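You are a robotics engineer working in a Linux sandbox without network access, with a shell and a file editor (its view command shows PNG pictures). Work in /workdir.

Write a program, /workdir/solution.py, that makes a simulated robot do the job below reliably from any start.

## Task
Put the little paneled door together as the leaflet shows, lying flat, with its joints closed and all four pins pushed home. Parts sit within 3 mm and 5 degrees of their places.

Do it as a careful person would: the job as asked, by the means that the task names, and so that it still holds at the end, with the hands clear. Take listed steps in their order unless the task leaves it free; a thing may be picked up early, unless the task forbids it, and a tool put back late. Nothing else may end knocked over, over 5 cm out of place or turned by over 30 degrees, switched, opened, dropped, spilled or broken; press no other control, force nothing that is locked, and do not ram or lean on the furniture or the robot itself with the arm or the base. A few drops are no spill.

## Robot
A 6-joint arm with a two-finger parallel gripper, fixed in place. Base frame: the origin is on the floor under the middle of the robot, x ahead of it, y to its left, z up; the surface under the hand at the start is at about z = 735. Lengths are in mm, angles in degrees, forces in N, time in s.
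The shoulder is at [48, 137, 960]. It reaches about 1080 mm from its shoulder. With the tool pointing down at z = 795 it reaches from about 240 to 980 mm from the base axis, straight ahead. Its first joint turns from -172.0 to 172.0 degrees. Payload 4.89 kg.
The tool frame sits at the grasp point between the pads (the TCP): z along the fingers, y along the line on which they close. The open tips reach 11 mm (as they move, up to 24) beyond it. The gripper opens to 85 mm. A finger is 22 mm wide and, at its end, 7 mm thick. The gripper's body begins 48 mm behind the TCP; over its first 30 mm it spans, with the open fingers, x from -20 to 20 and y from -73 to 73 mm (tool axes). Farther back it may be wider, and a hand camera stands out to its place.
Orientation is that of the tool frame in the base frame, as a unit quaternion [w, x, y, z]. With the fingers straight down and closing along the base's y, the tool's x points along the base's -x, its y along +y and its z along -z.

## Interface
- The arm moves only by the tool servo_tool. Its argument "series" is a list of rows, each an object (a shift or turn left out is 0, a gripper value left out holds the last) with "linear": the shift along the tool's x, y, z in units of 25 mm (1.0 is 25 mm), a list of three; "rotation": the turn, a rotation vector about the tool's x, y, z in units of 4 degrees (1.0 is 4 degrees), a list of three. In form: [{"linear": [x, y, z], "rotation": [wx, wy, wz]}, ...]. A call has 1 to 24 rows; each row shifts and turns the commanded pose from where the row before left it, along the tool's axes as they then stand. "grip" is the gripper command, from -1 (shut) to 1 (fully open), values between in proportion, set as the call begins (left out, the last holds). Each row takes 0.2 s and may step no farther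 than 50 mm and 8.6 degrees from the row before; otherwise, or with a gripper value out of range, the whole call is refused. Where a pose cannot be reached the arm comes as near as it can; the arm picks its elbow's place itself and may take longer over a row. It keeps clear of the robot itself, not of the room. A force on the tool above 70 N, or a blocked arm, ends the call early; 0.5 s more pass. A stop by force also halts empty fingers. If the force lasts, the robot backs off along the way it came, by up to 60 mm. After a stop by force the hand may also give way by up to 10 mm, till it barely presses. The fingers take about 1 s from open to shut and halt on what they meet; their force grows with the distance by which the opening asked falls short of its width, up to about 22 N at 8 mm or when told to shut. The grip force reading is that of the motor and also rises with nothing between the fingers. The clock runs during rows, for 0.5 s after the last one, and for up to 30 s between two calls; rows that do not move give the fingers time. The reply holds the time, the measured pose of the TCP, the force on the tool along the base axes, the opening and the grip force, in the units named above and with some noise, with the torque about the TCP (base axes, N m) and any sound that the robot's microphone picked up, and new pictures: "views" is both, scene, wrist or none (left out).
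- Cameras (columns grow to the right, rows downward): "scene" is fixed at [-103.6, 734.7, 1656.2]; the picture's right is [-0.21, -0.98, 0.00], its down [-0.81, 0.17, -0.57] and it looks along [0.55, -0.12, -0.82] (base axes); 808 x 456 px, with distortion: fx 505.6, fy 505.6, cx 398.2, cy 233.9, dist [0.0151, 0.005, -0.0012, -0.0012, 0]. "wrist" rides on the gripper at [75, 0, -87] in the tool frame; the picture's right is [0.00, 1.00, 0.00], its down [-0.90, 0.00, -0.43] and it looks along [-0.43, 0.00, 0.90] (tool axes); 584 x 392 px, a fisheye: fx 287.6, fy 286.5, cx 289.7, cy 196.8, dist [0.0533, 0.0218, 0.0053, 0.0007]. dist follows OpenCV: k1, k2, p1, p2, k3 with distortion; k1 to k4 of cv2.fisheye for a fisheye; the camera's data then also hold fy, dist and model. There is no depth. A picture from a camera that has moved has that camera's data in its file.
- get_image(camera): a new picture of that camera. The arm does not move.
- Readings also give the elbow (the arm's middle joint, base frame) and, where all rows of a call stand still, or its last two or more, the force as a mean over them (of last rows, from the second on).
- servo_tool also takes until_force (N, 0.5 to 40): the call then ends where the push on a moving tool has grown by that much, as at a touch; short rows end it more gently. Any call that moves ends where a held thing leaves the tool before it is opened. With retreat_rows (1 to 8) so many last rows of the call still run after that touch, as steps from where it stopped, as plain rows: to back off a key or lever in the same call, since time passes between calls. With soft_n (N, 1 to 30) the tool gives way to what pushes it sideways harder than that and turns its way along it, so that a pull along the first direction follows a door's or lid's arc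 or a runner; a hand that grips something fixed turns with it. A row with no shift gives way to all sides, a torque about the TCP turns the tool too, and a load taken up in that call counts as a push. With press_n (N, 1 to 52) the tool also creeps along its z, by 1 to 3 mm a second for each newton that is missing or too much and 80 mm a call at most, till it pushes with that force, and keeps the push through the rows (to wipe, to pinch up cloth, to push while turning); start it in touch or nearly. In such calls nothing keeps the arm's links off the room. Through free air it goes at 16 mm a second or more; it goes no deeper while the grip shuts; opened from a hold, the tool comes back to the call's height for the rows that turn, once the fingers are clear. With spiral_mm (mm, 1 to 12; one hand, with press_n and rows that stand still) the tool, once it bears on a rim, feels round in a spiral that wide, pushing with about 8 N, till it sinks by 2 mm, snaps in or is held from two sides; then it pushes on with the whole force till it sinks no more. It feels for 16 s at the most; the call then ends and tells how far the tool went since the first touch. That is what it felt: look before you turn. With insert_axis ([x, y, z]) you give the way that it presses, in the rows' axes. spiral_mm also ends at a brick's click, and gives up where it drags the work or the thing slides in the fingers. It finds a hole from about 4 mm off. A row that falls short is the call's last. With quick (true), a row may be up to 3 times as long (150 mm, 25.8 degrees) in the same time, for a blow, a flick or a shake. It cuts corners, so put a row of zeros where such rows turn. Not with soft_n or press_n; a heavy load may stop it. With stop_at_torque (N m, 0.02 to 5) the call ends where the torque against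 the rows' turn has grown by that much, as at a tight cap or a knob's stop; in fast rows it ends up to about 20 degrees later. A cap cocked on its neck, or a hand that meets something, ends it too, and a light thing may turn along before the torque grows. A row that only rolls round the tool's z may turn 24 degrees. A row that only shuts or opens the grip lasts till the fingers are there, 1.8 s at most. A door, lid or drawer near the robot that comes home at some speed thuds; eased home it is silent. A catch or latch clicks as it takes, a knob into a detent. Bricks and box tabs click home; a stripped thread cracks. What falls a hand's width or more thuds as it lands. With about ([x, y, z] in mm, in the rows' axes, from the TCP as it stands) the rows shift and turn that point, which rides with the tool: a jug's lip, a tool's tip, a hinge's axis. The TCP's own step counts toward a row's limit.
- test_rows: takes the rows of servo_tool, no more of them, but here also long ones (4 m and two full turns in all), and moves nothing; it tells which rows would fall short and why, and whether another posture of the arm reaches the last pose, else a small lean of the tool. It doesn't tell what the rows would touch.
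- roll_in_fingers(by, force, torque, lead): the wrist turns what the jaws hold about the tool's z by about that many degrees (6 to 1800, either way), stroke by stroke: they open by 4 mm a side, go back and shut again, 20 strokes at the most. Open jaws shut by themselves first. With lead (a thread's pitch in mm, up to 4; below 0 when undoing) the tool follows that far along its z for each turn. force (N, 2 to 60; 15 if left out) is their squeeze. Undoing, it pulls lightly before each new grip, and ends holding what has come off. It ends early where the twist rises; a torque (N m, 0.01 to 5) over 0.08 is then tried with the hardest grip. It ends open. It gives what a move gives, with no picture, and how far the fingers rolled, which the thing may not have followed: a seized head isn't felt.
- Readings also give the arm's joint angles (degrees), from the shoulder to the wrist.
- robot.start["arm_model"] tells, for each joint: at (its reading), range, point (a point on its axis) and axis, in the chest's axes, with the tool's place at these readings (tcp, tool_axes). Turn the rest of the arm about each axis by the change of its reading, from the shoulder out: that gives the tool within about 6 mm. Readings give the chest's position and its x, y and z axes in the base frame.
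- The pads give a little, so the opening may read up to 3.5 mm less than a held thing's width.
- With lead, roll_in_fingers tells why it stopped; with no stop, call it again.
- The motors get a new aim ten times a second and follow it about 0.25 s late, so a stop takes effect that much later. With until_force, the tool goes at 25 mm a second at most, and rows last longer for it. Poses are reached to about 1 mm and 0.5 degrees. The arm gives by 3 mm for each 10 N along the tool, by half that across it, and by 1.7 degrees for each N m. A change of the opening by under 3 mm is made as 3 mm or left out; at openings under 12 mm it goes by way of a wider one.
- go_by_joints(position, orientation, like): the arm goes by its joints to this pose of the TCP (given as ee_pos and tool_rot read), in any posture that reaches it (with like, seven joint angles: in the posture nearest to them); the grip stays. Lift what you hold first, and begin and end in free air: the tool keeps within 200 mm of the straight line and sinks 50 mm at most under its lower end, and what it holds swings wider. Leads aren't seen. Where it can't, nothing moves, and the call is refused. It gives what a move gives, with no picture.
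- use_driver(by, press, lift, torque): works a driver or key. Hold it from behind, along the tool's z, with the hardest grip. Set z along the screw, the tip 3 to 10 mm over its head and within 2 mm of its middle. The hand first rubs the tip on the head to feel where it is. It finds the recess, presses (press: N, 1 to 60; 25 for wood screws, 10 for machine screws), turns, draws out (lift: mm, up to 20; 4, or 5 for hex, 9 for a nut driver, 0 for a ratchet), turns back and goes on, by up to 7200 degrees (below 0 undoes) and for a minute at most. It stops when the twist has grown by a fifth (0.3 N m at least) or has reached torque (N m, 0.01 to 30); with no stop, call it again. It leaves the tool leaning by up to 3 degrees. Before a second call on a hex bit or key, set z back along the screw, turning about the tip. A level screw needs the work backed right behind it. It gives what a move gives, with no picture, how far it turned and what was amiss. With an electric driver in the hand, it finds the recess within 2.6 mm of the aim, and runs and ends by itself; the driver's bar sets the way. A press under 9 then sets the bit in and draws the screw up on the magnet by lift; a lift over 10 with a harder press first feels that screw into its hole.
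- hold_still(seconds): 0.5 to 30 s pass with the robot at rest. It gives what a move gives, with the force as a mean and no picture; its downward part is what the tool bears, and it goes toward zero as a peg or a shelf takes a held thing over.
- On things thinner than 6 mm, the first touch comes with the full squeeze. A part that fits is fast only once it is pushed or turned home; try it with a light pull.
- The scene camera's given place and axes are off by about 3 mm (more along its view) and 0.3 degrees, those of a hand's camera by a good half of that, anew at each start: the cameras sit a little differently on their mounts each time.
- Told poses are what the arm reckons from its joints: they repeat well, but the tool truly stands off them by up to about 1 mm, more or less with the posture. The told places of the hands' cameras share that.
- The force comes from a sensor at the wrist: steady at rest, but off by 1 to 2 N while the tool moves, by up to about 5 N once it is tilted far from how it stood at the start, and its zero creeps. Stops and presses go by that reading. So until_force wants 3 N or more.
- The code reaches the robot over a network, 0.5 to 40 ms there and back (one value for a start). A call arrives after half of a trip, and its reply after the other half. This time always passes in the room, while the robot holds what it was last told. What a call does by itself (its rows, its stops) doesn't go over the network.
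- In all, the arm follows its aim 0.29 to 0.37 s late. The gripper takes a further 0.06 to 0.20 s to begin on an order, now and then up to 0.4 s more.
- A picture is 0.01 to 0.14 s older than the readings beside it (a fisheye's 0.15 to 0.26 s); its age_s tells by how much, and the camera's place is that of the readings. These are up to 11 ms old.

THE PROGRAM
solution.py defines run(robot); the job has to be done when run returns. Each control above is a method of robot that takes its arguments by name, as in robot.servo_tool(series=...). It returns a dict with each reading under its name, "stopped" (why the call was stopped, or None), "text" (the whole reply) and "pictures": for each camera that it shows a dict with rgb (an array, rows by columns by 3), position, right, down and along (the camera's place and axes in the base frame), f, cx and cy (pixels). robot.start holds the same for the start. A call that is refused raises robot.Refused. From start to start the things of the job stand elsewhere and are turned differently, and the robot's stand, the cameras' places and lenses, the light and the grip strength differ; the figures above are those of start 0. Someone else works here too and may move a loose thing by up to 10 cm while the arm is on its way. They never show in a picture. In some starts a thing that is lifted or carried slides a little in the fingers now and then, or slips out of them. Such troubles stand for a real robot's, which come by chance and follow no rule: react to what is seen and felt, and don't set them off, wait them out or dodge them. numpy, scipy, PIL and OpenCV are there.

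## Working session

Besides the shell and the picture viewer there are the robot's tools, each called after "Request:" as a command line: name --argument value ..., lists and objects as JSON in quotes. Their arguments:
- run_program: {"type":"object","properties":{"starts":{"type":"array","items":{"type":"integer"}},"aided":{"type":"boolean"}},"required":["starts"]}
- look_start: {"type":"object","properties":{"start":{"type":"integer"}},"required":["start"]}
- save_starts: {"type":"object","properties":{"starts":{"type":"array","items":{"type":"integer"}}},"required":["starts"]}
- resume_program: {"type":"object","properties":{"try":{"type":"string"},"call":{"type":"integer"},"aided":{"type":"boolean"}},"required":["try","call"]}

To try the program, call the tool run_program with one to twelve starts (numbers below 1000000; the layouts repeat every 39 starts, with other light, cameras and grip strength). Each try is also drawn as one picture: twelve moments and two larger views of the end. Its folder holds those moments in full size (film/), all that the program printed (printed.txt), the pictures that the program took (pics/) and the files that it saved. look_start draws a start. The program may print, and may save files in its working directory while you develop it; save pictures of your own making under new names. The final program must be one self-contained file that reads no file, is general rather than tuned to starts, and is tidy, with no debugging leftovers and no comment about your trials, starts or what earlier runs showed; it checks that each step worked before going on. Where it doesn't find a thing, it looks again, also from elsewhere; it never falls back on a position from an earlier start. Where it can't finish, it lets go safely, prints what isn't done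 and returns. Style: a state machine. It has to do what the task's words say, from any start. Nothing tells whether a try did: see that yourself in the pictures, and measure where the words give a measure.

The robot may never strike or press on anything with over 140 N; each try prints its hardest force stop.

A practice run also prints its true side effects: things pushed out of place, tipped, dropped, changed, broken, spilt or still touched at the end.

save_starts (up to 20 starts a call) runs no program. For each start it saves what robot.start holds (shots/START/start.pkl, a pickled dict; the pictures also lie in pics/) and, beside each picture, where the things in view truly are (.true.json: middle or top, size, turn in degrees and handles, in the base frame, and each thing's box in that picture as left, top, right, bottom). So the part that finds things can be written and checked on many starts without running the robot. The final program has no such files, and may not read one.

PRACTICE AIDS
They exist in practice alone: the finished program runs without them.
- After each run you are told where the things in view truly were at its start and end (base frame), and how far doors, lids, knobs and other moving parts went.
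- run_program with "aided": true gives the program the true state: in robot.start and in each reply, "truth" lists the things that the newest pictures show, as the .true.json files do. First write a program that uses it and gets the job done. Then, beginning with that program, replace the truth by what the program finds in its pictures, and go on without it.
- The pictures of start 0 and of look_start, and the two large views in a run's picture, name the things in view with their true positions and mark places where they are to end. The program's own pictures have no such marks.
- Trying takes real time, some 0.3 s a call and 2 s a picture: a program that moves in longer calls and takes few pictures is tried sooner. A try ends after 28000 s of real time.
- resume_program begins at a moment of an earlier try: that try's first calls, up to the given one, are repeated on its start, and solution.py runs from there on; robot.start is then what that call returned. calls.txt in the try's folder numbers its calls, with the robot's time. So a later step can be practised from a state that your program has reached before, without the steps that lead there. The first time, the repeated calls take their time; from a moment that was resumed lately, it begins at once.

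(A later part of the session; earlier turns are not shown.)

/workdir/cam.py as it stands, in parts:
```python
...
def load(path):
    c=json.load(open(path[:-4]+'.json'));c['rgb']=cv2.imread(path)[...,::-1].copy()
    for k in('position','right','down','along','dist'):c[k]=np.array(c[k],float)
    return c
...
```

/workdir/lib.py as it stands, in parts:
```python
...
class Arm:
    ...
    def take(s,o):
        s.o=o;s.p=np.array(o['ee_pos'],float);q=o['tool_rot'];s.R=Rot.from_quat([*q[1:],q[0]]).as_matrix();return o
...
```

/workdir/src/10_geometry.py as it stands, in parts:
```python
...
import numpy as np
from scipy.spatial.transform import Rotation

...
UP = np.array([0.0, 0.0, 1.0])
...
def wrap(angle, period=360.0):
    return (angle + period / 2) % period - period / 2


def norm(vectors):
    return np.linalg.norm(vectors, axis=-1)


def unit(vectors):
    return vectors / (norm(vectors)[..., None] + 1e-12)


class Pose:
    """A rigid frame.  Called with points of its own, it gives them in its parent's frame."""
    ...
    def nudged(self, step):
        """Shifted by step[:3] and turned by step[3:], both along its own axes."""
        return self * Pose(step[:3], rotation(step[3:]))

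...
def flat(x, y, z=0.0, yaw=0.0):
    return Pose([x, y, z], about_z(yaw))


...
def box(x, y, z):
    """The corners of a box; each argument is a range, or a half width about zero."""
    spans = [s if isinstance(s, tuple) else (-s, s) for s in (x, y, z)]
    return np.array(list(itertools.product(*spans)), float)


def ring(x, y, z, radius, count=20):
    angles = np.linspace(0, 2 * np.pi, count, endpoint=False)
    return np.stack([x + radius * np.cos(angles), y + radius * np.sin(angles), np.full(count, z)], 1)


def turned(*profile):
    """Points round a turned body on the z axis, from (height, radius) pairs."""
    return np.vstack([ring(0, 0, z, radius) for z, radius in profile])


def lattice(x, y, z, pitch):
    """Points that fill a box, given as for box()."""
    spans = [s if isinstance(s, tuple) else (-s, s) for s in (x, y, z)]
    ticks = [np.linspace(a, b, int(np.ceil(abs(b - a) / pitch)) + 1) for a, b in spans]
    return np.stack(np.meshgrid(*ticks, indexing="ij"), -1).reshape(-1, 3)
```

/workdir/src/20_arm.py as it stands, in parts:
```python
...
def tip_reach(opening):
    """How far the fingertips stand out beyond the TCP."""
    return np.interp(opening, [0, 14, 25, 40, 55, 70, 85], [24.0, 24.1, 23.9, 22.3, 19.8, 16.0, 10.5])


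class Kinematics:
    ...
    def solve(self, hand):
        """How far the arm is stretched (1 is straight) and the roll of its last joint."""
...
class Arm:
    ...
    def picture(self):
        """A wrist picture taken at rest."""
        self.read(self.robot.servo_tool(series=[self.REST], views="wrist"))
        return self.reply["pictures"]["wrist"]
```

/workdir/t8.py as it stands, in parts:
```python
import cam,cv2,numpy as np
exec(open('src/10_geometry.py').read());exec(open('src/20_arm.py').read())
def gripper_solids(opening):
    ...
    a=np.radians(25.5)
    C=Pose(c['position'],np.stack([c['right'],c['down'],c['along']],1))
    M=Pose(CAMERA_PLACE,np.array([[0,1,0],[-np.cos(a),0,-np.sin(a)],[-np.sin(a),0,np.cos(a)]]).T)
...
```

View /workdir/v/a.png

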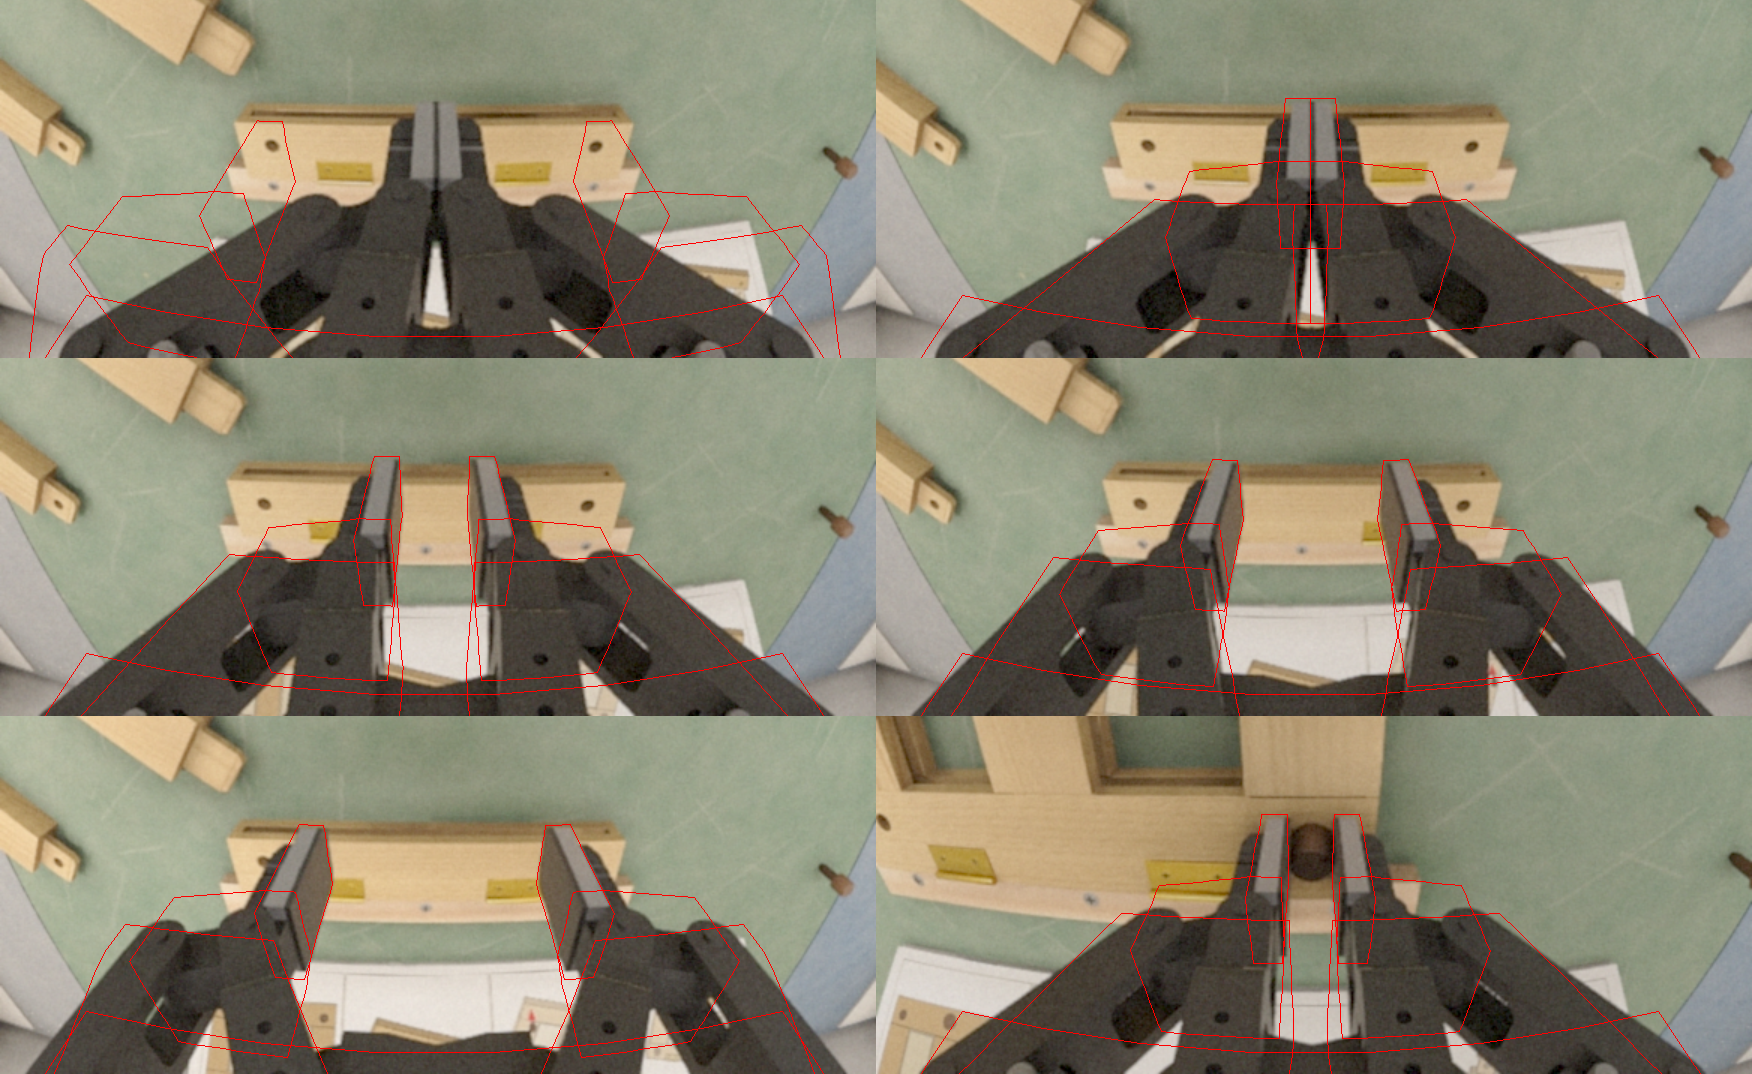

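View /workdir/v/b.png

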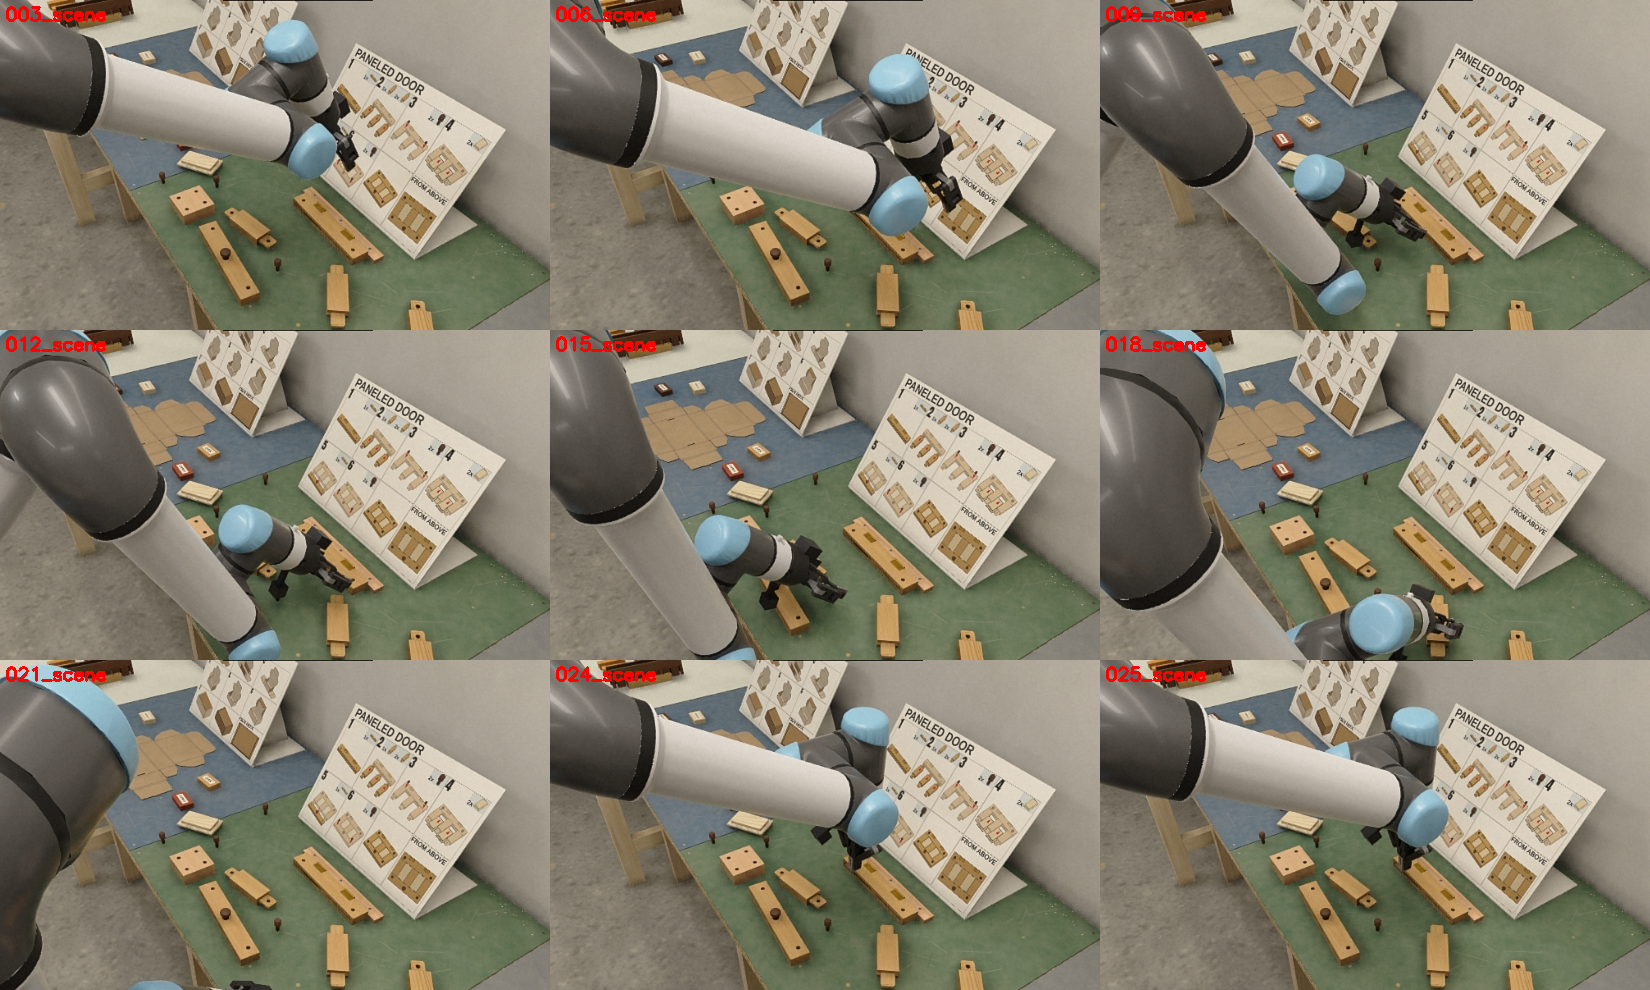

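```bash
cd /workdir
cat > src/30_camera.py <<'E'


# ----------------------------------------------------------------------------------------------
# Pictures
# ----------------------------------------------------------------------------------------------

MAT_COLOUR = np.array([150.0, 170.0, 140.0], np.float32)


def ramp(values, low, high):
    return np.clip((values - low) / (high - low), 0.0, 1.0)


def gripper_solids(opening):
    """Convex pieces that cover what the wrist camera sees of the gripper."""
    half, tip = opening / 2, tip_reach(opening)
    finger = [box(11, (half, half + 7.5), (tip - 38, tip)),
              box(9, (half + 3, half + 13.5), (tip - 45, tip - 3)),
              box(14, (half, half + 28), (tip - 58, tip - 40)),
              np.vstack([box(18, (half - 2, half + 31), (tip - 60, tip - 50)), box(20, (8, 52), (-80, -70))])]
    return [box(30, 47, (-90, -60))] + finger + [piece * [1, -1, 1] for piece in finger]


def mat_colour(rgb):
    """The colour of the green mat in a picture, which sets its white balance and exposure."""
    colours = cv2.resize(rgb, None, fx=0.2, fy=0.2, interpolation=cv2.INTER_AREA).reshape(-1, 3)
    colours = colours[colours.min(1) > 40]
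    green = colours[:, 1] / np.sqrt(colours[:, 0] * colours[:, 2]) - 0.6 * abs(np.log(colours[:, 0] / colours[:, 2]))
    tint = unit(np.median(colours[green >= np.percentile(green, 94)], 0))
    return np.percentile(colours[norm(unit(colours) - tint) < 0.04], 65, axis=0)


class View:
    """A picture with its camera, split into layers that tell the materials apart."""

    def __init__(self, picture, tool=None, opening=None):
        axes = np.array([picture[name] for name in ("right", "down", "along")], float).T
        self.told = self.frame = Pose(picture["position"], Rotation.from_matrix(axes).as_matrix())
        self.focal = np.array([picture["f"], picture["fy"]], float)
        self.centre = np.array([picture["cx"], picture["cy"]], float)
        self.distortion = np.array(picture["dist"], float)
        self.fisheye = picture["model"] == "fisheye"
        self.tool = tool
        rgb = np.asarray(picture["rgb"], np.float32)
        self.layers = self.split(rgb * (MAT_COLOUR / mat_colour(rgb)).astype(np.float32))
        self.clear = np.pad(np.ones(np.subtract(rgb.shape[:2], 6), np.float32), 3)
        if tool is not None:
            for solid in gripper_solids(opening):
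                self.paint(self.clear, tool(solid), 0.0, rim=3)

    @staticmethod
    def split(rgb):
        """Graded layers (warm, light, dim) for edges; the others run from 0 to 1, for areas."""
        red, green, blue = cv2.split(cv2.GaussianBlur(rgb, (0, 0), 0.7))
        warm = red - green + 0.3 * (red - blue)
        light = 0.6 * red + 0.4 * green
        dim = red - 1.8 * green
        wood = ramp(warm, 4, 20) * ramp(light, 90, 130)
        yellow = (green - blue) / (np.maximum(red - blue, 0) + 8)
        return {
            "warm": warm, "light": light, "dim": dim, "dark": ramp(light, 170, 110),
            "wood": wood,
            "pale": ramp(np.minimum(light, blue + 25), 170, 240),
            "walnut": ramp(dim, -125, -90) * ramp(red - green, 2, 14) * ramp(yellow, 0.62, 0.45),
            "brass": ramp(blue / (green + 1), 0.58, 0.42) * ramp(green, 80, 110),
            "mat": ramp((green - np.maximum(red, blue)) / (green + 1), 0.02, 0.07),
        }

    def project(self, points):
        x, y, z = np.moveaxis(self.frame.local(points), -1, 0)
        k = self.distortion
        if self.fisheye:
            radius = np.hypot(x, y) + 1e-9
            angle = np.minimum(np.arctan2(radius, z), 1.6)
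            scale = angle * np.polyval([k[3], k[2], k[1], k[0], 1.0], angle ** 2) / radius
            a, b = x * scale, y * scale
        else:
            a, b = x / np.maximum(z, 1.0), y / np.maximum(z, 1.0)
            r2 = np.minimum(a * a + b * b, 2.0)
            scale = np.polyval([k[4], k[1], k[0], 1.0], r2)
            a, b = (a * scale + 2 * k[2] * a * b + k[3] * (r2 + 2 * a * a),
                    b * scale + 2 * k[3] * a * b + k[2] * (r2 + 2 * b * b))
        return np.stack([a, b], -1) * self.focal + self.centre

    def outline(self, solid, pitch):
        """Points along the silhouette of a convex solid, each with the direction of its edge.

        They run so that the solid lies to the right of the direction in the picture.
        """
        local = self.frame.local(solid)
        plane = local[:, :2] / np.maximum(local[:, 2:], 5.0)
        corners = solid[cv2.convexHull(plane.astype(np.float32), returnPoints=False)[:, 0]]
        edges = np.roll(corners, -1, 0) - corners
        counts = np.maximum(np.rint(norm(edges) / pitch).astype(int), 1)
        edge = np.repeat(np.arange(len(edges)), counts)
        along = (np.arange(len(edge)) - (np.cumsum(counts) - counts)[edge] + 0.5) / counts[edge]
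        return corners[edge] + along[:, None] * edges[edge], unit(edges)[edge]

    def paint(self, canvas, solid, value, rim=0):
        """Fills a convex solid's silhouette, grown by rim pixels."""
        if self.frame.local(solid)[:, 2].max() < 5:
            return
        points, ways = self.outline(solid, 3.0)
        polygon = [np.rint(16 * self.project(np.stack([points - 1.5 * ways, points + 1.5 * ways], 1).reshape(-1, 3))).astype(np.int32)]
        cv2.fillPoly(canvas, polygon, value, shift=4)
        if rim:
            cv2.polylines(canvas, polygon, True, value, thickness=2 * rim, shift=4)

    @staticmethod
    def read(image, pixels):
        """An image's values at the pixels; zero outside it."""
        rows = np.ascontiguousarray(pixels, np.float32).reshape(-1, pixels.shape[-2], 2)
        if not rows.size:
            return np.zeros(pixels.shape[:-1], np.float32)
        return cv2.remap(image, rows, None, cv2.INTER_LINEAR).reshape(pixels.shape[:-1])
E
cat > dev.py <<'E'
import pickle,glob,json,sys,time
for _f in sorted(glob.glob('/workdir/src/*.py')): exec(compile(open(_f).read(),_f,'exec'))
np.set_printoptions(linewidth=200,suppress=True,precision=2)
def survey(s):
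    d=pickle.load(open(glob.glob(f'/workdir/runs/*_start{s}/survey.pkl')[0],'rb'))
    d['V']=[]
    for v in d['views']:
        V=View(v['pic'],Pose(v['p'],v['axes']),v['opening']);V.rgb=v['pic']['rgb'];d['V'].append(V)
    return d
STARTS=[0,6,8,9,10,12,17,22,23,32,34,37,43,69]
E
cat > t9.py <<'E'
exec(open('dev.py').read())
rows=[]
for s,i in[(10,0),(22,1),(34,6),(23,3),(69,2)]:
    V=survey(s)['V'][i];L=V.layers
    a=(V.rgb[...,::-1]*(0.6+0.4*V.clear[...,None])+np.array([0,0,60])*(1-V.clear[...,None]))
    b=np.stack([L['pale'],L['brass'],L['wood']],-1)*255
    c=np.stack([L['dark']*.5,L['mat']*.5,L['walnut']],-1)*255
    rows.append(np.hstack([a,b,c])[:340])
cv2.imwrite('v/a.png',np.vstack(rows))
E
python3 t9.py
```

```text
[ WARN:0@0.743] global loadsave.cpp:1063 imwrite_ Unsupported depth image for selected encoder is fallbacked to CV_8U.
```

View /workdir/v/a.png

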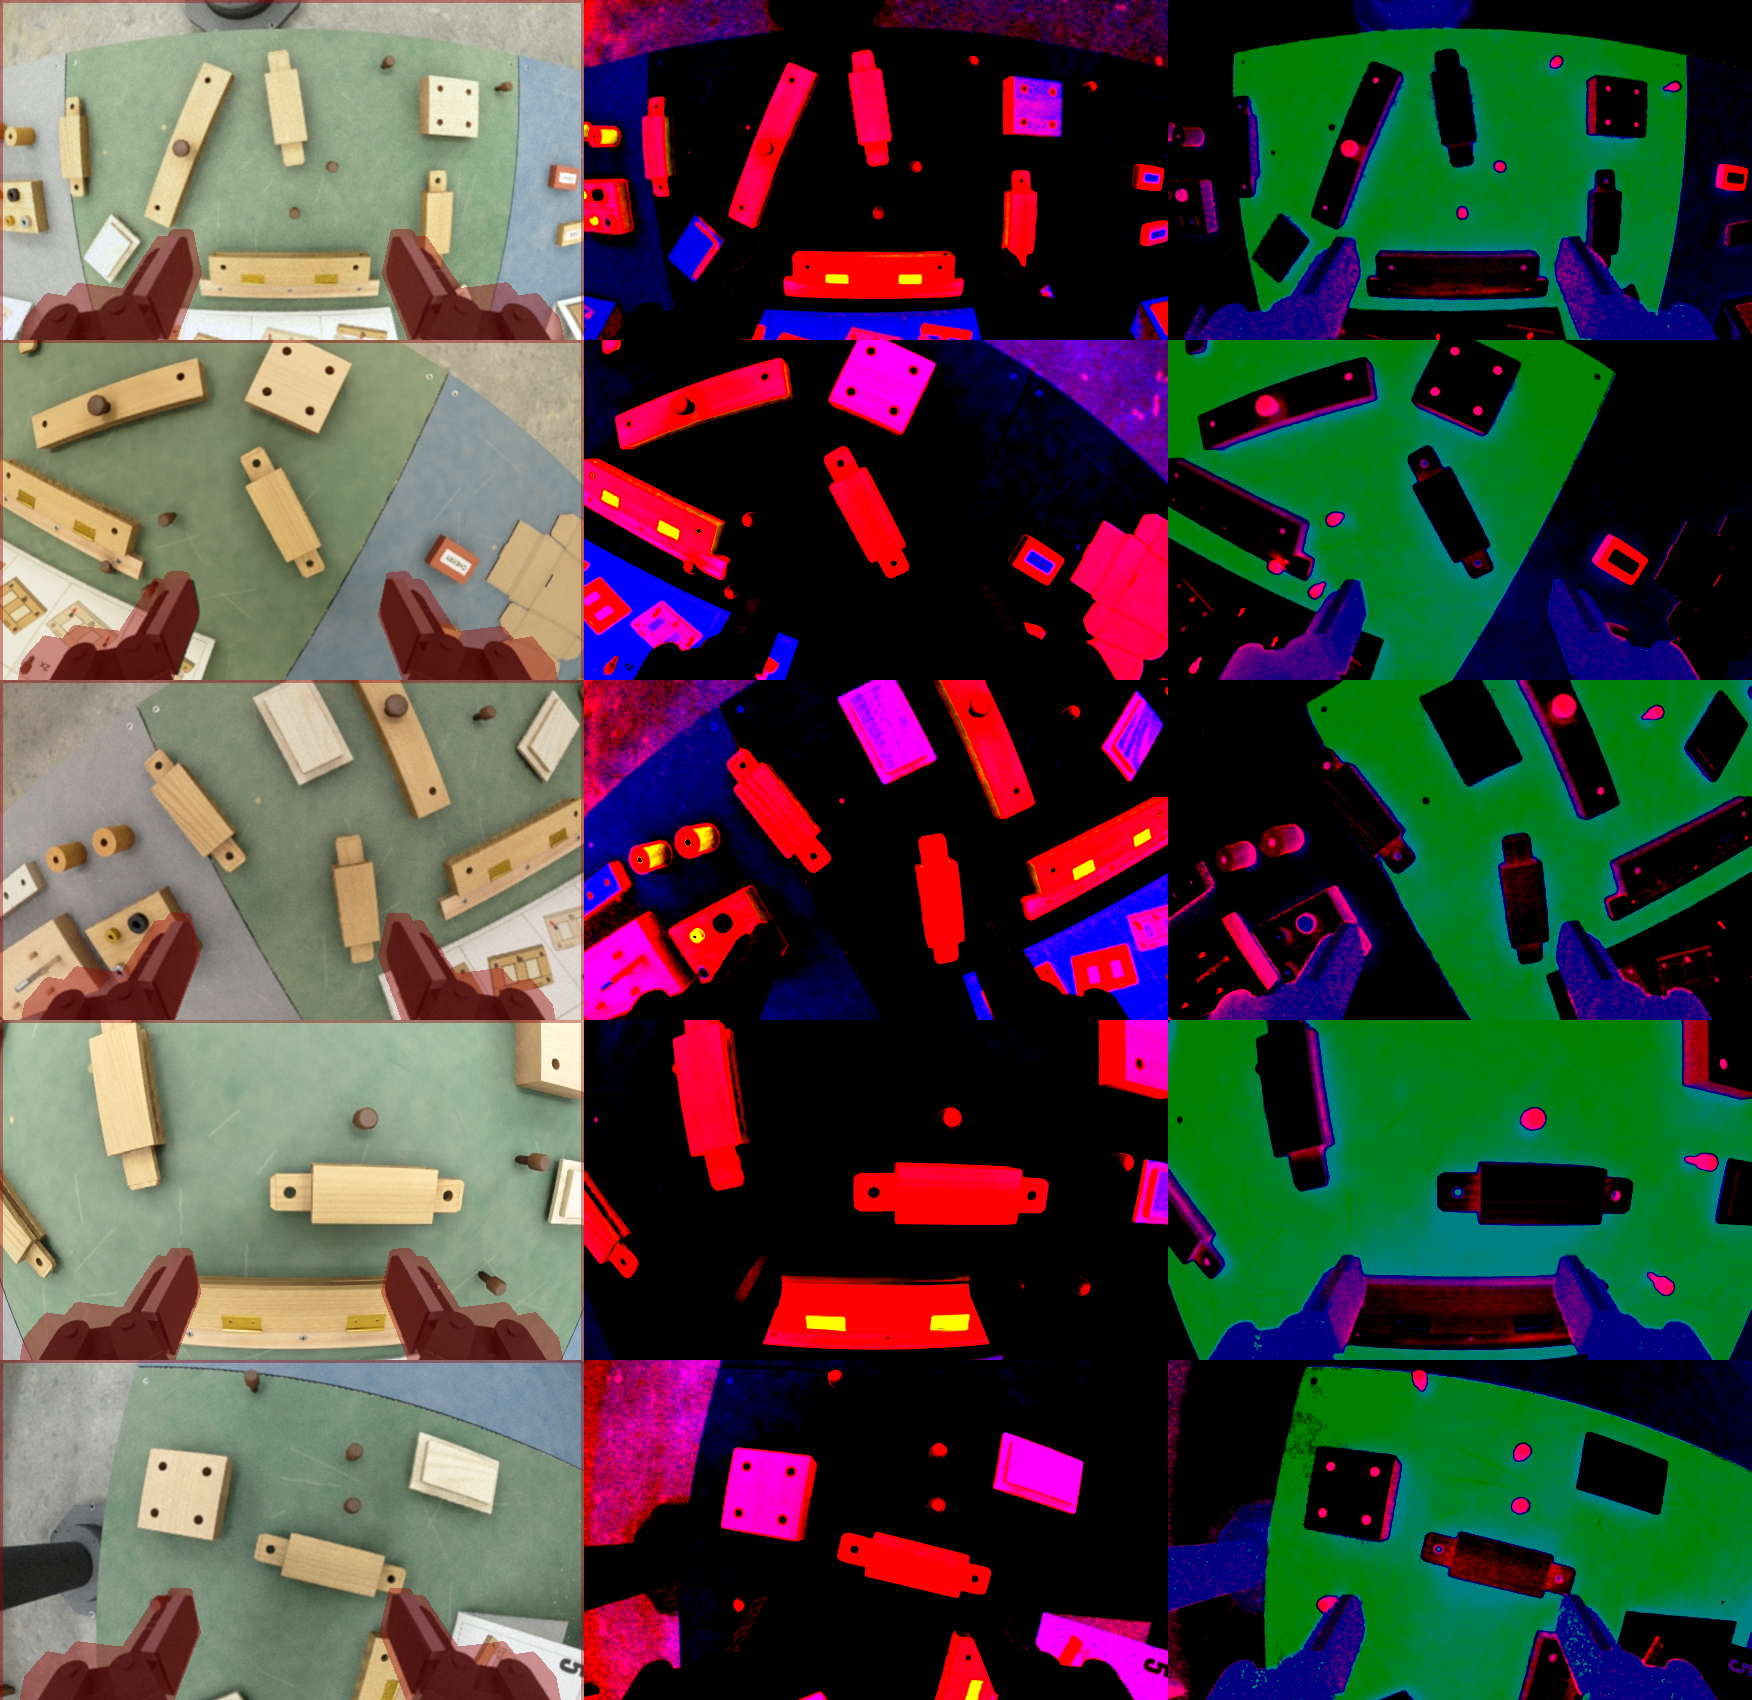

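```bash
cd /workdir && cat > t7.py <<'E'
exec(open('dev.py').read())
for s in STARTS:
    d=survey(s);T={}
    for t in d['truth']:
        if 'yaw' in t: T.setdefault(t['name'],[]).append(flat(t['centre'][0],t['centre'][1],735,t['yaw']))
    door=T['hinge stile'][0]
    row=[]
    def col(V,P):
        uv=np.clip(V.project(P).round().astype(int),0,[583,391]);return np.median(V.rgb[uv[:,1],uv[:,0]],0)
    def grey(V):
        im=cv2.blur(V.rgb.astype(np.float32),(5,5));px=im[(V.clear<.5)&(np.arange(392)[:,None]>300)];px=px[px[:,1]<np.percentile(px[:,1],50)];return px.mean(0)
    for name,vi,P in[('mat',0,None),('oak',0,T['knob stile'][0](lattice((30,70),8,(22,22),8))),('panel',0,np.vstack([p(lattice(12,30,(22,22),8)) for p in T['raised panel']])),('holder',0,T['pin holder'][0](lattice(10,10,(30,30),5))),
        ('knob',0,T['knob stile'][0](lattice(4,4,(43,43),4))),('white',3,door(lattice((-50,50),(110,110),(20,30),10))),
        ('grey',6,door(lattice((365,380),(-340,-300),(0,0),5)))]:
        V=d['V'][vi];m=mat_colour(V.rgb.astype(np.float32));g=grey(V)
        c=m if P is None else col(V,P)
        c=c/g*g[1]/m[1]*170
        row.append(f"{name} {'%3d %3d %3d'%tuple(c)}")
    print(str(s).ljust(2),'%4.1f %4.1f %4.1f'%tuple(grey(d['V'][0])),'%3d %3d %3d'%tuple(mat_colour(d['V'][0].rgb.astype(np.float32))),'|'.join(row))
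E
python3 t7.py
```

```text
0  41.6 40.5 36.8 155 178 147 mat 144 170 155|oak 237 217 181|panel 237 243 253|holder 237 236 218|knob 138 118 110|white 238 244 275|grey 185 192 205
6  56.4 52.6 46.0 165 183 148 mat 142 170 157|oak 220 224 198|panel 218 233 234|holder 220 215 194|knob 147 126 119|white 219 230 253|grey 194 209 235
8  36.1 36.2 32.2 142 165 133 mat 147 170 153|oak 243 217 176|panel 254 251 251|holder 257 237 218|knob 135 112  99|white 177 147 107|grey 189 195 207
9  44.0 41.9 37.4 159 178 146 mat 144 170 156|oak 231 216 178|panel 231 242 260|holder 231 236 217|knob 138 119 107|white 232 239 264|grey 183 192 205
10 45.6 43.9 38.1 150 172 141 mat 142 170 160|oak 222 213 190|panel 138 145 156|holder 229 234 237|knob 144 124 119|white 194 188 183|grey 179 193 213
12 39.9 37.2 32.4 155 170 137 mat 144 170 157|oak 228 207 168|panel 237 247 253|holder 237 234 223|knob 129 104  87|white 238 248 281|grey 187 195 210
17 36.9 36.1 33.5 141 160 134 mat 146 170 153|oak 246 214 164|panel 263 261 251|holder 262 239 209|knob 129 103  84|white 230 237 255|grey 185 191 200
22 47.6 43.0 34.8 161 174 134 mat 141 170 161|oak 218 210 182|panel 219 242 274|holder 220 232 236|knob 138 119 111|white 213 232 278|grey 177 191 214
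23 44.1 44.0 41.5 162 186 157 mat 148 169 152|oak 231 219 181|panel 231 232 242|holder 231 232 214|knob 148 122 113|white  45  45  44|grey 193 194 199
32 34.4 33.4 29.6 150 169 135 mat 146 170 153|oak 248 225 183|panel 249 253 249|holder 249 236 211|knob 149 127 117|white 228 231 256|grey 188 194 210
34 41.8 38.5 35.6 138 150 124 mat 143 170 152|oak 245 225 182|panel 253 259 251|holder 244 230 200|knob 144 126 116|white 241 254 276|grey 189 200 213
37 45.1 41.8 37.5 163 179 146 mat 144 170 155|oak 224 222 187|panel 223 241 241|holder 224 234 216|knob 142 123 114|white 220 232 255|grey 189 200 214
43 50.5 48.1 43.6 164 182 149 mat 146 170 153|oak 226 219 180|panel 226 237 251|holder 226 224 203|knob 144 123 111|white 241 245 270|grey 191 198 211
69 39.3 40.2 39.0 146 170 145 mat 149 170 149|oak 144 144 134|panel 256 245 230|holder 259 231 198|knob 138 111  93|white 234 212 197|grey 188 189 195
```

```bash
cd /workdir && python3 - <<'E'
s=open('src/10_geometry.py').read()
s=s.replace("from scipy.spatial.transform import Rotation","from scipy.spatial import ConvexHull\nfrom scipy.spatial.transform import Rotation")
s+='''

class Solid:
    """A convex body, as its corner points and as the planes that bound it."""

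    def __init__(self, *points):
        self.points = np.vstack(points)
        planes = np.unique(ConvexHull(self.points).equations.round(5), axis=0)
        self.normals, self.offsets = planes[:, :3], planes[:, 3]

    def distance(self, points):
        """How far the points are outside it, at least; below zero inside."""
        return (points @ self.normals.T + self.offsets).max(-1)

    def entry(self, eye, points):
        """Where the lines from eye through the points enter it (1 is at the point), or infinity."""
        rate = (points - eye) @ self.normals.T
        at = -(self.normals @ eye + self.offsets) / np.where(abs(rate) < 1e-9, 1e-9, rate)
        first = np.where(rate < 0, at, -np.inf).max(-1)
        return np.where(first < np.where(rate >= 0, at, np.inf).min(-1), first, np.inf)
'''
open('src/10_geometry.py','w').write(s)
s=open('src/30_camera.py').read()
a=s.index('    @staticmethod\n    def split');b=s.index('    def project')
s=s[:a]+'''    @staticmethod
    def split(rgb):
        """The layers warm, light and dim are for edges; the others run from 0 to 1."""
        red, green, blue = cv2.split(cv2.GaussianBlur(rgb, (0, 0), 0.7))
        warm = red - green + 0.3 * (red - blue)
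        light = 0.6 * red + 0.4 * green
        dim = red - 1.8 * green
        hue = (green - blue) / (np.maximum(red - blue, 0) + 8)
        return {
            "warm": warm, "light": light, "dim": dim,
            "dark": ramp(light, 175, 115),
            "wood": ramp(warm, -5, 30) * ramp(light, 110, 170),
            "pale": ramp(light, 165, 230) * ramp((red - blue) / (red + 1), 0.30, 0.17),
            "walnut": ramp(dim, -125, -90) * ramp(red - green, 2, 14) * ramp(hue, 0.62, 0.45),
            "brass": ramp(blue / (green + 1), 0.58, 0.42) * ramp(green, 80, 110),
            "mat": ramp((green - np.maximum(red, blue)) / (green + 1), 0.02, 0.07),
            "foreign": np.maximum(ramp(warm, 25, 45), ramp(light, 60, 40)),
        }

'''+s[b:]
s=s.replace('''        polygon = [np.rint(16 * self.project(np.stack([points - 1.5 * ways, points + 1.5 * ways], 1).reshape(-1, 3))).astype(np.int32)]
''','''        polygon = [np.rint(16 * self.project(points)).astype(np.int32)]
''').replace("points, ways = self.outline(solid, 3.0)","points, _ = self.outline(solid, 2.0)")
s+='''
    def sample(self, layer, points):
        """A layer's values at points of the room, and which of them the gripper leaves in view."""
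        pixels = self.project(points)
        return self.read(self.layers[layer], pixels), self.read(self.clear, pixels) > 0.99

    def edges(self, layer, points, ways, span):
        """Looks within span pixels across an outline for the steepest fall of a layer.

        Gives the outward normals in the picture, the offsets of the falls along them, their
        strengths, and which of the points are in view.
        """
        pixels = self.project(points)
        tangents = unit(self.project(points + 0.3 * ways) - pixels)
        normals = np.stack([tangents[:, 1], -tangents[:, 0]], 1)
        steps = np.arange(-span - 1.5, span + 1.6, 0.5)
        across = pixels[:, None] + steps[:, None] * normals[:, None]
        profile = sum(self.read(self.layers[layer], across + shift * tangents[:, None]) for shift in (-1, 0, 1)) / 3
        fall = profile[:, :-4] - profile[:, 4:]
        peaks = (fall[:, 1:-1] >= fall[:, :-2]) & (fall[:, 1:-1] > fall[:, 2:])
        best = np.argmax(peaks * fall[:, 1:-1] * (1 - 0.4 * (steps[3:-3] / span) ** 2), 1)
        row = np.arange(len(best))
        before, peak, after = (fall[row, best + i] for i in range(3))
        offsets = steps[3:-3][best] + 0.25 * (after - before) / np.maximum(2 * peak - before - after, 1e-3)
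        seen = self.read(self.clear, across[:, [1, len(steps) // 2, -2]]).min(1) > 0.99
        return normals, offsets, peak * peaks[row, best], seen

    def gradient(self, points, normals):
        """How many pixels the points move along the normals for each mm along the room's axes."""
        moved = self.project(points[:, None] + 0.1 * np.eye(3)) - self.project(points)[:, None]
        return np.einsum("nij,nj->ni", moved, normals) / 0.1
'''
open('src/30_camera.py','w').write(s)
E
cat > src/40_things.py <<'E'


# ----------------------------------------------------------------------------------------------
# The things on the bench
# ----------------------------------------------------------------------------------------------

THICKNESS = 22.0
HOLE_RADIUS = 4.15
PIN_SHANK, PIN_LENGTH = 20.0, 33.0
PIN_HEAD = (PIN_SHANK + PIN_LENGTH) / 2
LEVEL, UPRIGHT, LEANING, ASKEW = [0, 1, 5], [0, 1, 2], [0, 1, 2, 3, 4], [0, 1, 2, 3, 4, 5]


class Kind:
    """The shape and look of a sort of thing.

    Its frame lies on the bench under its middle, with x along its length.  edge names the layer
    in which its outline shows.  marks are (layer, points) pairs that must all be seen on it; the
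    first is its main face.
    """

    def __init__(self, name, solids, edge, marks, holes=(), fittings=(), symmetry=360):
        self.name, self.solids, self.edge, self.symmetry = name, solids, edge, symmetry
        self.bodies = list(solids) + list(fittings)
        self.holes = np.array(holes, float).reshape(-1, 3)
        self.marks = list(marks)
        if len(holes):
            self.marks.append(("dark", np.vstack([ring(*hole, 1.5, 4) for hole in self.holes])))
        points = np.vstack([solid.points for solid in self.bodies])
        self.size = points.max(0)


def face(x, y, z, pitch=10):
    return lattice(x, y, (z, z), pitch)


def both_ends(points):
    return np.vstack([points, points * [-1, 1, 1]])


def stile(name, mark, fittings=()):
    """The groove of a stile is on its -y side."""
    return Kind(name, [Solid(box(110, 20, (0, THICKNESS)))], "warm",
                [("wood", both_ends(face((22, 78), (-15, -3), THICKNESS))), mark],
                holes=[(90, -5, THICKNESS), (-90, -5, THICKNESS)], fittings=fittings)


def rail(name, drilled):
    """The one groove of a drilled rail is on its +y side."""
    tenon = np.vstack([box((45, 71), 13, (7.5, 14.5)), box((74, 74), 10, (9.5, 12.5))])
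    marks = [("wood", face(38, 14, THICKNESS)), ("wood", both_ends(face((68, 68), 7, 14.5, 4)))]
    if not drilled:
        marks.append(("wood", both_ends(ring(60, 0, 14.5, 1.5, 4))))
    return Kind(name, [Solid(box(45, 20, (0, THICKNESS))), Solid(tenon), Solid(-tenon * [1, 1, -1])], "warm",
                marks, holes=[(60, 0, 14.5), (-60, 0, 14.5)] * drilled, symmetry=360 if drilled else 180)


BATTEN = Kind("batten", [Solid(box(125, 12.5, (0, 14)))], "warm",
              [("wood", face(118, (3, 8), 14))], symmetry=180)
HINGE_STILE = stile("hinge stile", ("brass", both_ends(face((40, 60), (9, 15), 23, 5))))
KNOB_STILE = stile("knob stile", ("walnut", ring(0, 0, 43, 5, 8)), [Solid(turned((THICKNESS, 11), (43, 11)))])
END_RAIL = rail("end rail", True)
MIDDLE_RAIL = rail("middle rail", False)
PANEL = Kind("panel", [Solid(box(50, 30, (8, 14))), Solid(box(43, 23, (0, THICKNESS)))], "light",
             [("pale", face(37, 17, THICKNESS))], symmetry=180)
HOLDER = Kind("pin holder", [Solid(box(38, 38, (0, 30)))], "warm",
              [("wood", np.vstack([face(32, 5, 30), face(5, 32, 30)]))],
              holes=box(22, 22, (30, 30))[::2], symmetry=90)
PIN = Kind("pin", [Solid(turned((PIN_SHANK, 7), (PIN_LENGTH, 7))), Solid(turned((0, 2.5), (3, 3.9), (PIN_SHANK, 3.9)))],
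           "dim", [("walnut", np.vstack([ring(0, 0, PIN_HEAD, 4, 8), [[0, 0, PIN_HEAD]]]))])
LEAFLET = Kind("leaflet", [Solid(box(210, (0, 193), (0, 0)), box(210, (95, 98), (265, 265)))], "light", [])
STOCK = {HINGE_STILE: 1, KNOB_STILE: 1, HOLDER: 1, END_RAIL: 2, MIDDLE_RAIL: 1, PANEL: 2, PIN: 4}


class Thing:
    """A thing of some kind at a pose.  freedom lists the steps of Pose.nudged that a fit may take."""

    def __init__(self, kind, pose, freedom=LEVEL):
        self.kind, self.pose, self.freedom = kind, pose, freedom
        self.groove_evidence = 0.0

    def distance(self, points):
        local = self.pose.local(points)
        return np.min([solid.distance(local) for solid in self.kind.bodies], 0)

    def entry(self, eye, points):
        eye, points = self.pose.local(eye), self.pose.local(points)
        return np.min([solid.entry(eye, points) for solid in self.kind.bodies], 0)

    @property
    def middle(self):
        return self.pose([0, 0, PIN_HEAD if self.kind is PIN else THICKNESS / 2])


def first_hit(view, points, things):
    """Where the lines of sight through the points first meet one of the things (1 is at the point)."""
    eye, hits = view.frame.p, np.full(len(points), np.inf)
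    ways = unit(points - eye)
    for thing in things:
        if len(points) and norm(np.cross(thing.middle - eye, ways)).min() < norm(thing.kind.size):
            hits = np.minimum(hits, thing.entry(eye, points))
    return hits


def outline_fit(view, thing, others, span):
    """Compares a thing's outline and holes with a picture.

    Gives, for the outline points in view: the points, their offsets in pixels to the edges found,
    whether an edge was found, and View.gradient there.
    """
    kind, eye, found = thing.kind, view.frame.p, []
    distance = norm(thing.middle - eye)
    if view.frame.local(thing.middle)[2] < 0.35 * distance:
        return None
    pixel = distance / view.focal[0]
    curves = [(*view.outline(thing.pose(solid.points), max(3.5 * pixel, 2.0)), False) for solid in kind.solids]
    for hole in kind.holes:
        rim = ring(*hole, HOLE_RADIUS, 12)
        curves.append((thing.pose(rim), unit(np.cross(UP, rim - hole)) @ thing.pose.axes.T, True))
    for points, ways, is_hole in curves:
        reach = min(span, 0.8 * HOLE_RADIUS / pixel) if is_hole else span
        normals, offsets, strengths, seen = view.edges("light" if is_hole else kind.edge, points, ways, max(reach, 2.0))
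        gradient = view.gradient(points, normals)
        beside = points + 2.5 * gradient / (gradient ** 2).sum(1)[:, None]
        if is_hole or kind is PIN:
            seen &= first_hit(view, beside, others) > 1 - 2.5 / distance
        else:
            seen &= first_hit(view, beside, others) == np.inf
        seen &= thing.entry(eye, beside) > (1 - 4.0 / distance if is_hole else 1e9)
        found.append((points[seen], offsets[seen], strengths[seen] > 12, gradient[seen]))
    return [np.concatenate(column) for column in zip(*found)]


def motion_terms(points, gradient, frame):
    """The change of the offsets for each unit of a step of the frame that carries the points."""
    turning = np.radians(np.cross(points - frame.p, gradient))
    return np.hstack([gradient @ frame.axes, turning @ frame.axes])


def trust(offsets, found, span):
    return found / (1 + (offsets / max(0.6, 0.3 * span)) ** 2) ** 2


def refine(thing, views, others, spans=(7, 4, 2.5, 2.5), doubt=3.0):
    """Moves a thing until its outline lies on the edges in the pictures."""
    free = thing.freedom
    for span in spans:
        normal, pull = np.eye(len(free)) / doubt ** 2, np.zeros(len(free))
        for view in views:
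            fit = outline_fit(view, thing, others, span)
            if fit:
                points, offsets, found, gradient = fit
                terms = motion_terms(points, gradient, thing.pose)[:, free]
                weighted = terms.T * trust(offsets, found, span)
                normal, pull = normal + weighted @ terms, pull + weighted @ offsets
        step = np.zeros(6)
        step[free] = np.linalg.solve(normal, pull)
        thing.pose = thing.pose.nudged(step)


def mark_scores(thing, views, others):
    """For each of a thing's marks: the mean of its layer there, and how much of it is in view."""
    scores = []
    for layer, points in thing.kind.marks:
        points, total, count = thing.pose(points), 0.0, 0
        for view in views:
            values, seen = view.sample(layer, points)
            seen &= first_hit(view, points, others) > 0.995
            if thing.kind is not PIN:
                seen &= thing.entry(view.frame.p, points) > 0.98
            total, count = total + values[seen].sum(), count + seen.sum()
        scores.append((total / max(count, 1), count / len(points)))
    return scores


def likeness(thing, views, others):
    """How well the pictures bear a thing out, from 0 to 1, or None if they show too little of it."""
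    marks = mark_scores(thing, views, others)
    if marks[0][1] < 0.5:
        return None
    scores = [min(1.0, 1.4 * value) for value, share in marks if share > 0.3]
    fits = [fit for fit in (outline_fit(view, thing, others, 3.0) for view in views) if fit]
    close = [found & (abs(offsets) < 0.9 + 0.6 * norm(gradient)) for _, offsets, found, gradient in fits]
    if sum(map(len, close)) >= 8:
        scores.append(np.concatenate(close).mean())
    return min(scores)
E
cat >> dev.py <<'E'
NAMES={'hinge stile':(HINGE_STILE,0),'knob stile':(KNOB_STILE,0),'drilled end rail':(END_RAIL,-90),'double-grooved rail':(MIDDLE_RAIL,-90),'raised panel':(PANEL,-90),'walnut pin':(PIN,0),'pin holder':(HOLDER,0)}
def true_things(truth):
    out=[]
    for t in truth:
        if t['name'] in NAMES and 'yaw' in t:
            k,a=NAMES[t['name']]
            th=Thing(k,flat(t['centre'][0],t['centre'][1],t['foot_top_z'][0],t['yaw']+a),[0,1] if k is PIN else LEVEL);th.tilt=t['tilt'];th.true=th.pose
            if not any(o.kind is k and norm(o.pose.p-th.pose.p)<5 for o in out): out.append(th)
    return out
def overlay(V,things,sc=2,span=3,flip=True):
    im=cv2.resize(V.rgb[...,::-1],None,fx=sc,fy=sc,interpolation=cv2.INTER_CUBIC)
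    for t in things:
        f=outline_fit(V,t,[o for o in things if o is not t],span)
        if f and len(f[0]):
            for p,o,ok in zip(V.project(f[0]),f[1],f[2]):
                col=(0,0,0) if not ok else (255,0,0) if o<-.7 else (0,0,255) if o>.7 else (0,255,0)
                cv2.circle(im,tuple(np.rint(((p+.5)*sc-.5)*16).astype(int)),14,col,-1,shift=4)
    return im[::-1,::-1] if flip else im
E
cat > t10.py <<'E'
exec(open('dev.py').read())
d=survey(int(sys.argv[1]));T=true_things(d['truth']);V=d['V']
h=[t for t in T if t.kind is HINGE_STILE][0];b=Thing(BATTEN,h.pose*flat(0,32.5));b.true=b.pose;T.append(b)
t0=time.time()
for t in T:
    o=[x for x in T if x is not t]
    refine(t,V,o);print(t.kind.name,t.true.local(t.pose.p),round(wrap(t.pose.yaw-t.true.yaw),2),likeness(t,V,o),np.array(mark_scores(t,V,o))[:,0])
print(time.time()-t0)
cv2.imwrite('v/a.png',np.vstack([np.hstack([overlay(V[i],T,1.5) for i in r]) for r in((3,1),(5,4))]))
E
python3 t10.py 0
```

```text
knob stile [0.58 1.   0.  ] 0.01 0.9428571428571428 [1.   0.99 0.97]
end rail [-0.02  0.85  0.  ] 0.25 0.7176724137931034 [1.   1.   0.95]
end rail [ 0.94 -0.35  0.  ] 0.04 0.6848958333333334 [1.   1.   0.88]
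middle rail [1.23 0.87 0.  ] -0.32 0.8967254408060453 [1. 1. 1.]
panel [ 1.31 -0.33  0.  ] -0.57 0.7942708333333334 [0.89]
panel [ 0.95 -1.15  0.  ] -0.31 0.7486486486486487 [1.]
pin [ 0.27 -0.6   0.  ] 0.0 0.7630331753554502 [0.97]
pin [-1.2   0.12  0.  ] 0.0 0.7588235294117647 [0.97]
pin [-0.48  1.01  0.  ] 0.0 0.9024390243902439 [1.]
pin [ 0.83 -1.16  0.  ] 0.0 0.9083333333333333 [1.]
hinge stile [ 0.53 -0.5   0.  ] -0.59 0.9142857142857143 [1.   1.   0.91]
pin holder [ 1.11 -0.74  0.  ] -0.48 0.8330404217926186 [0.94 0.93]
batten [-1.52 -0.62  0.  ] -0.62 0.8947368421052632 [1.]
1.1333961486816406
```

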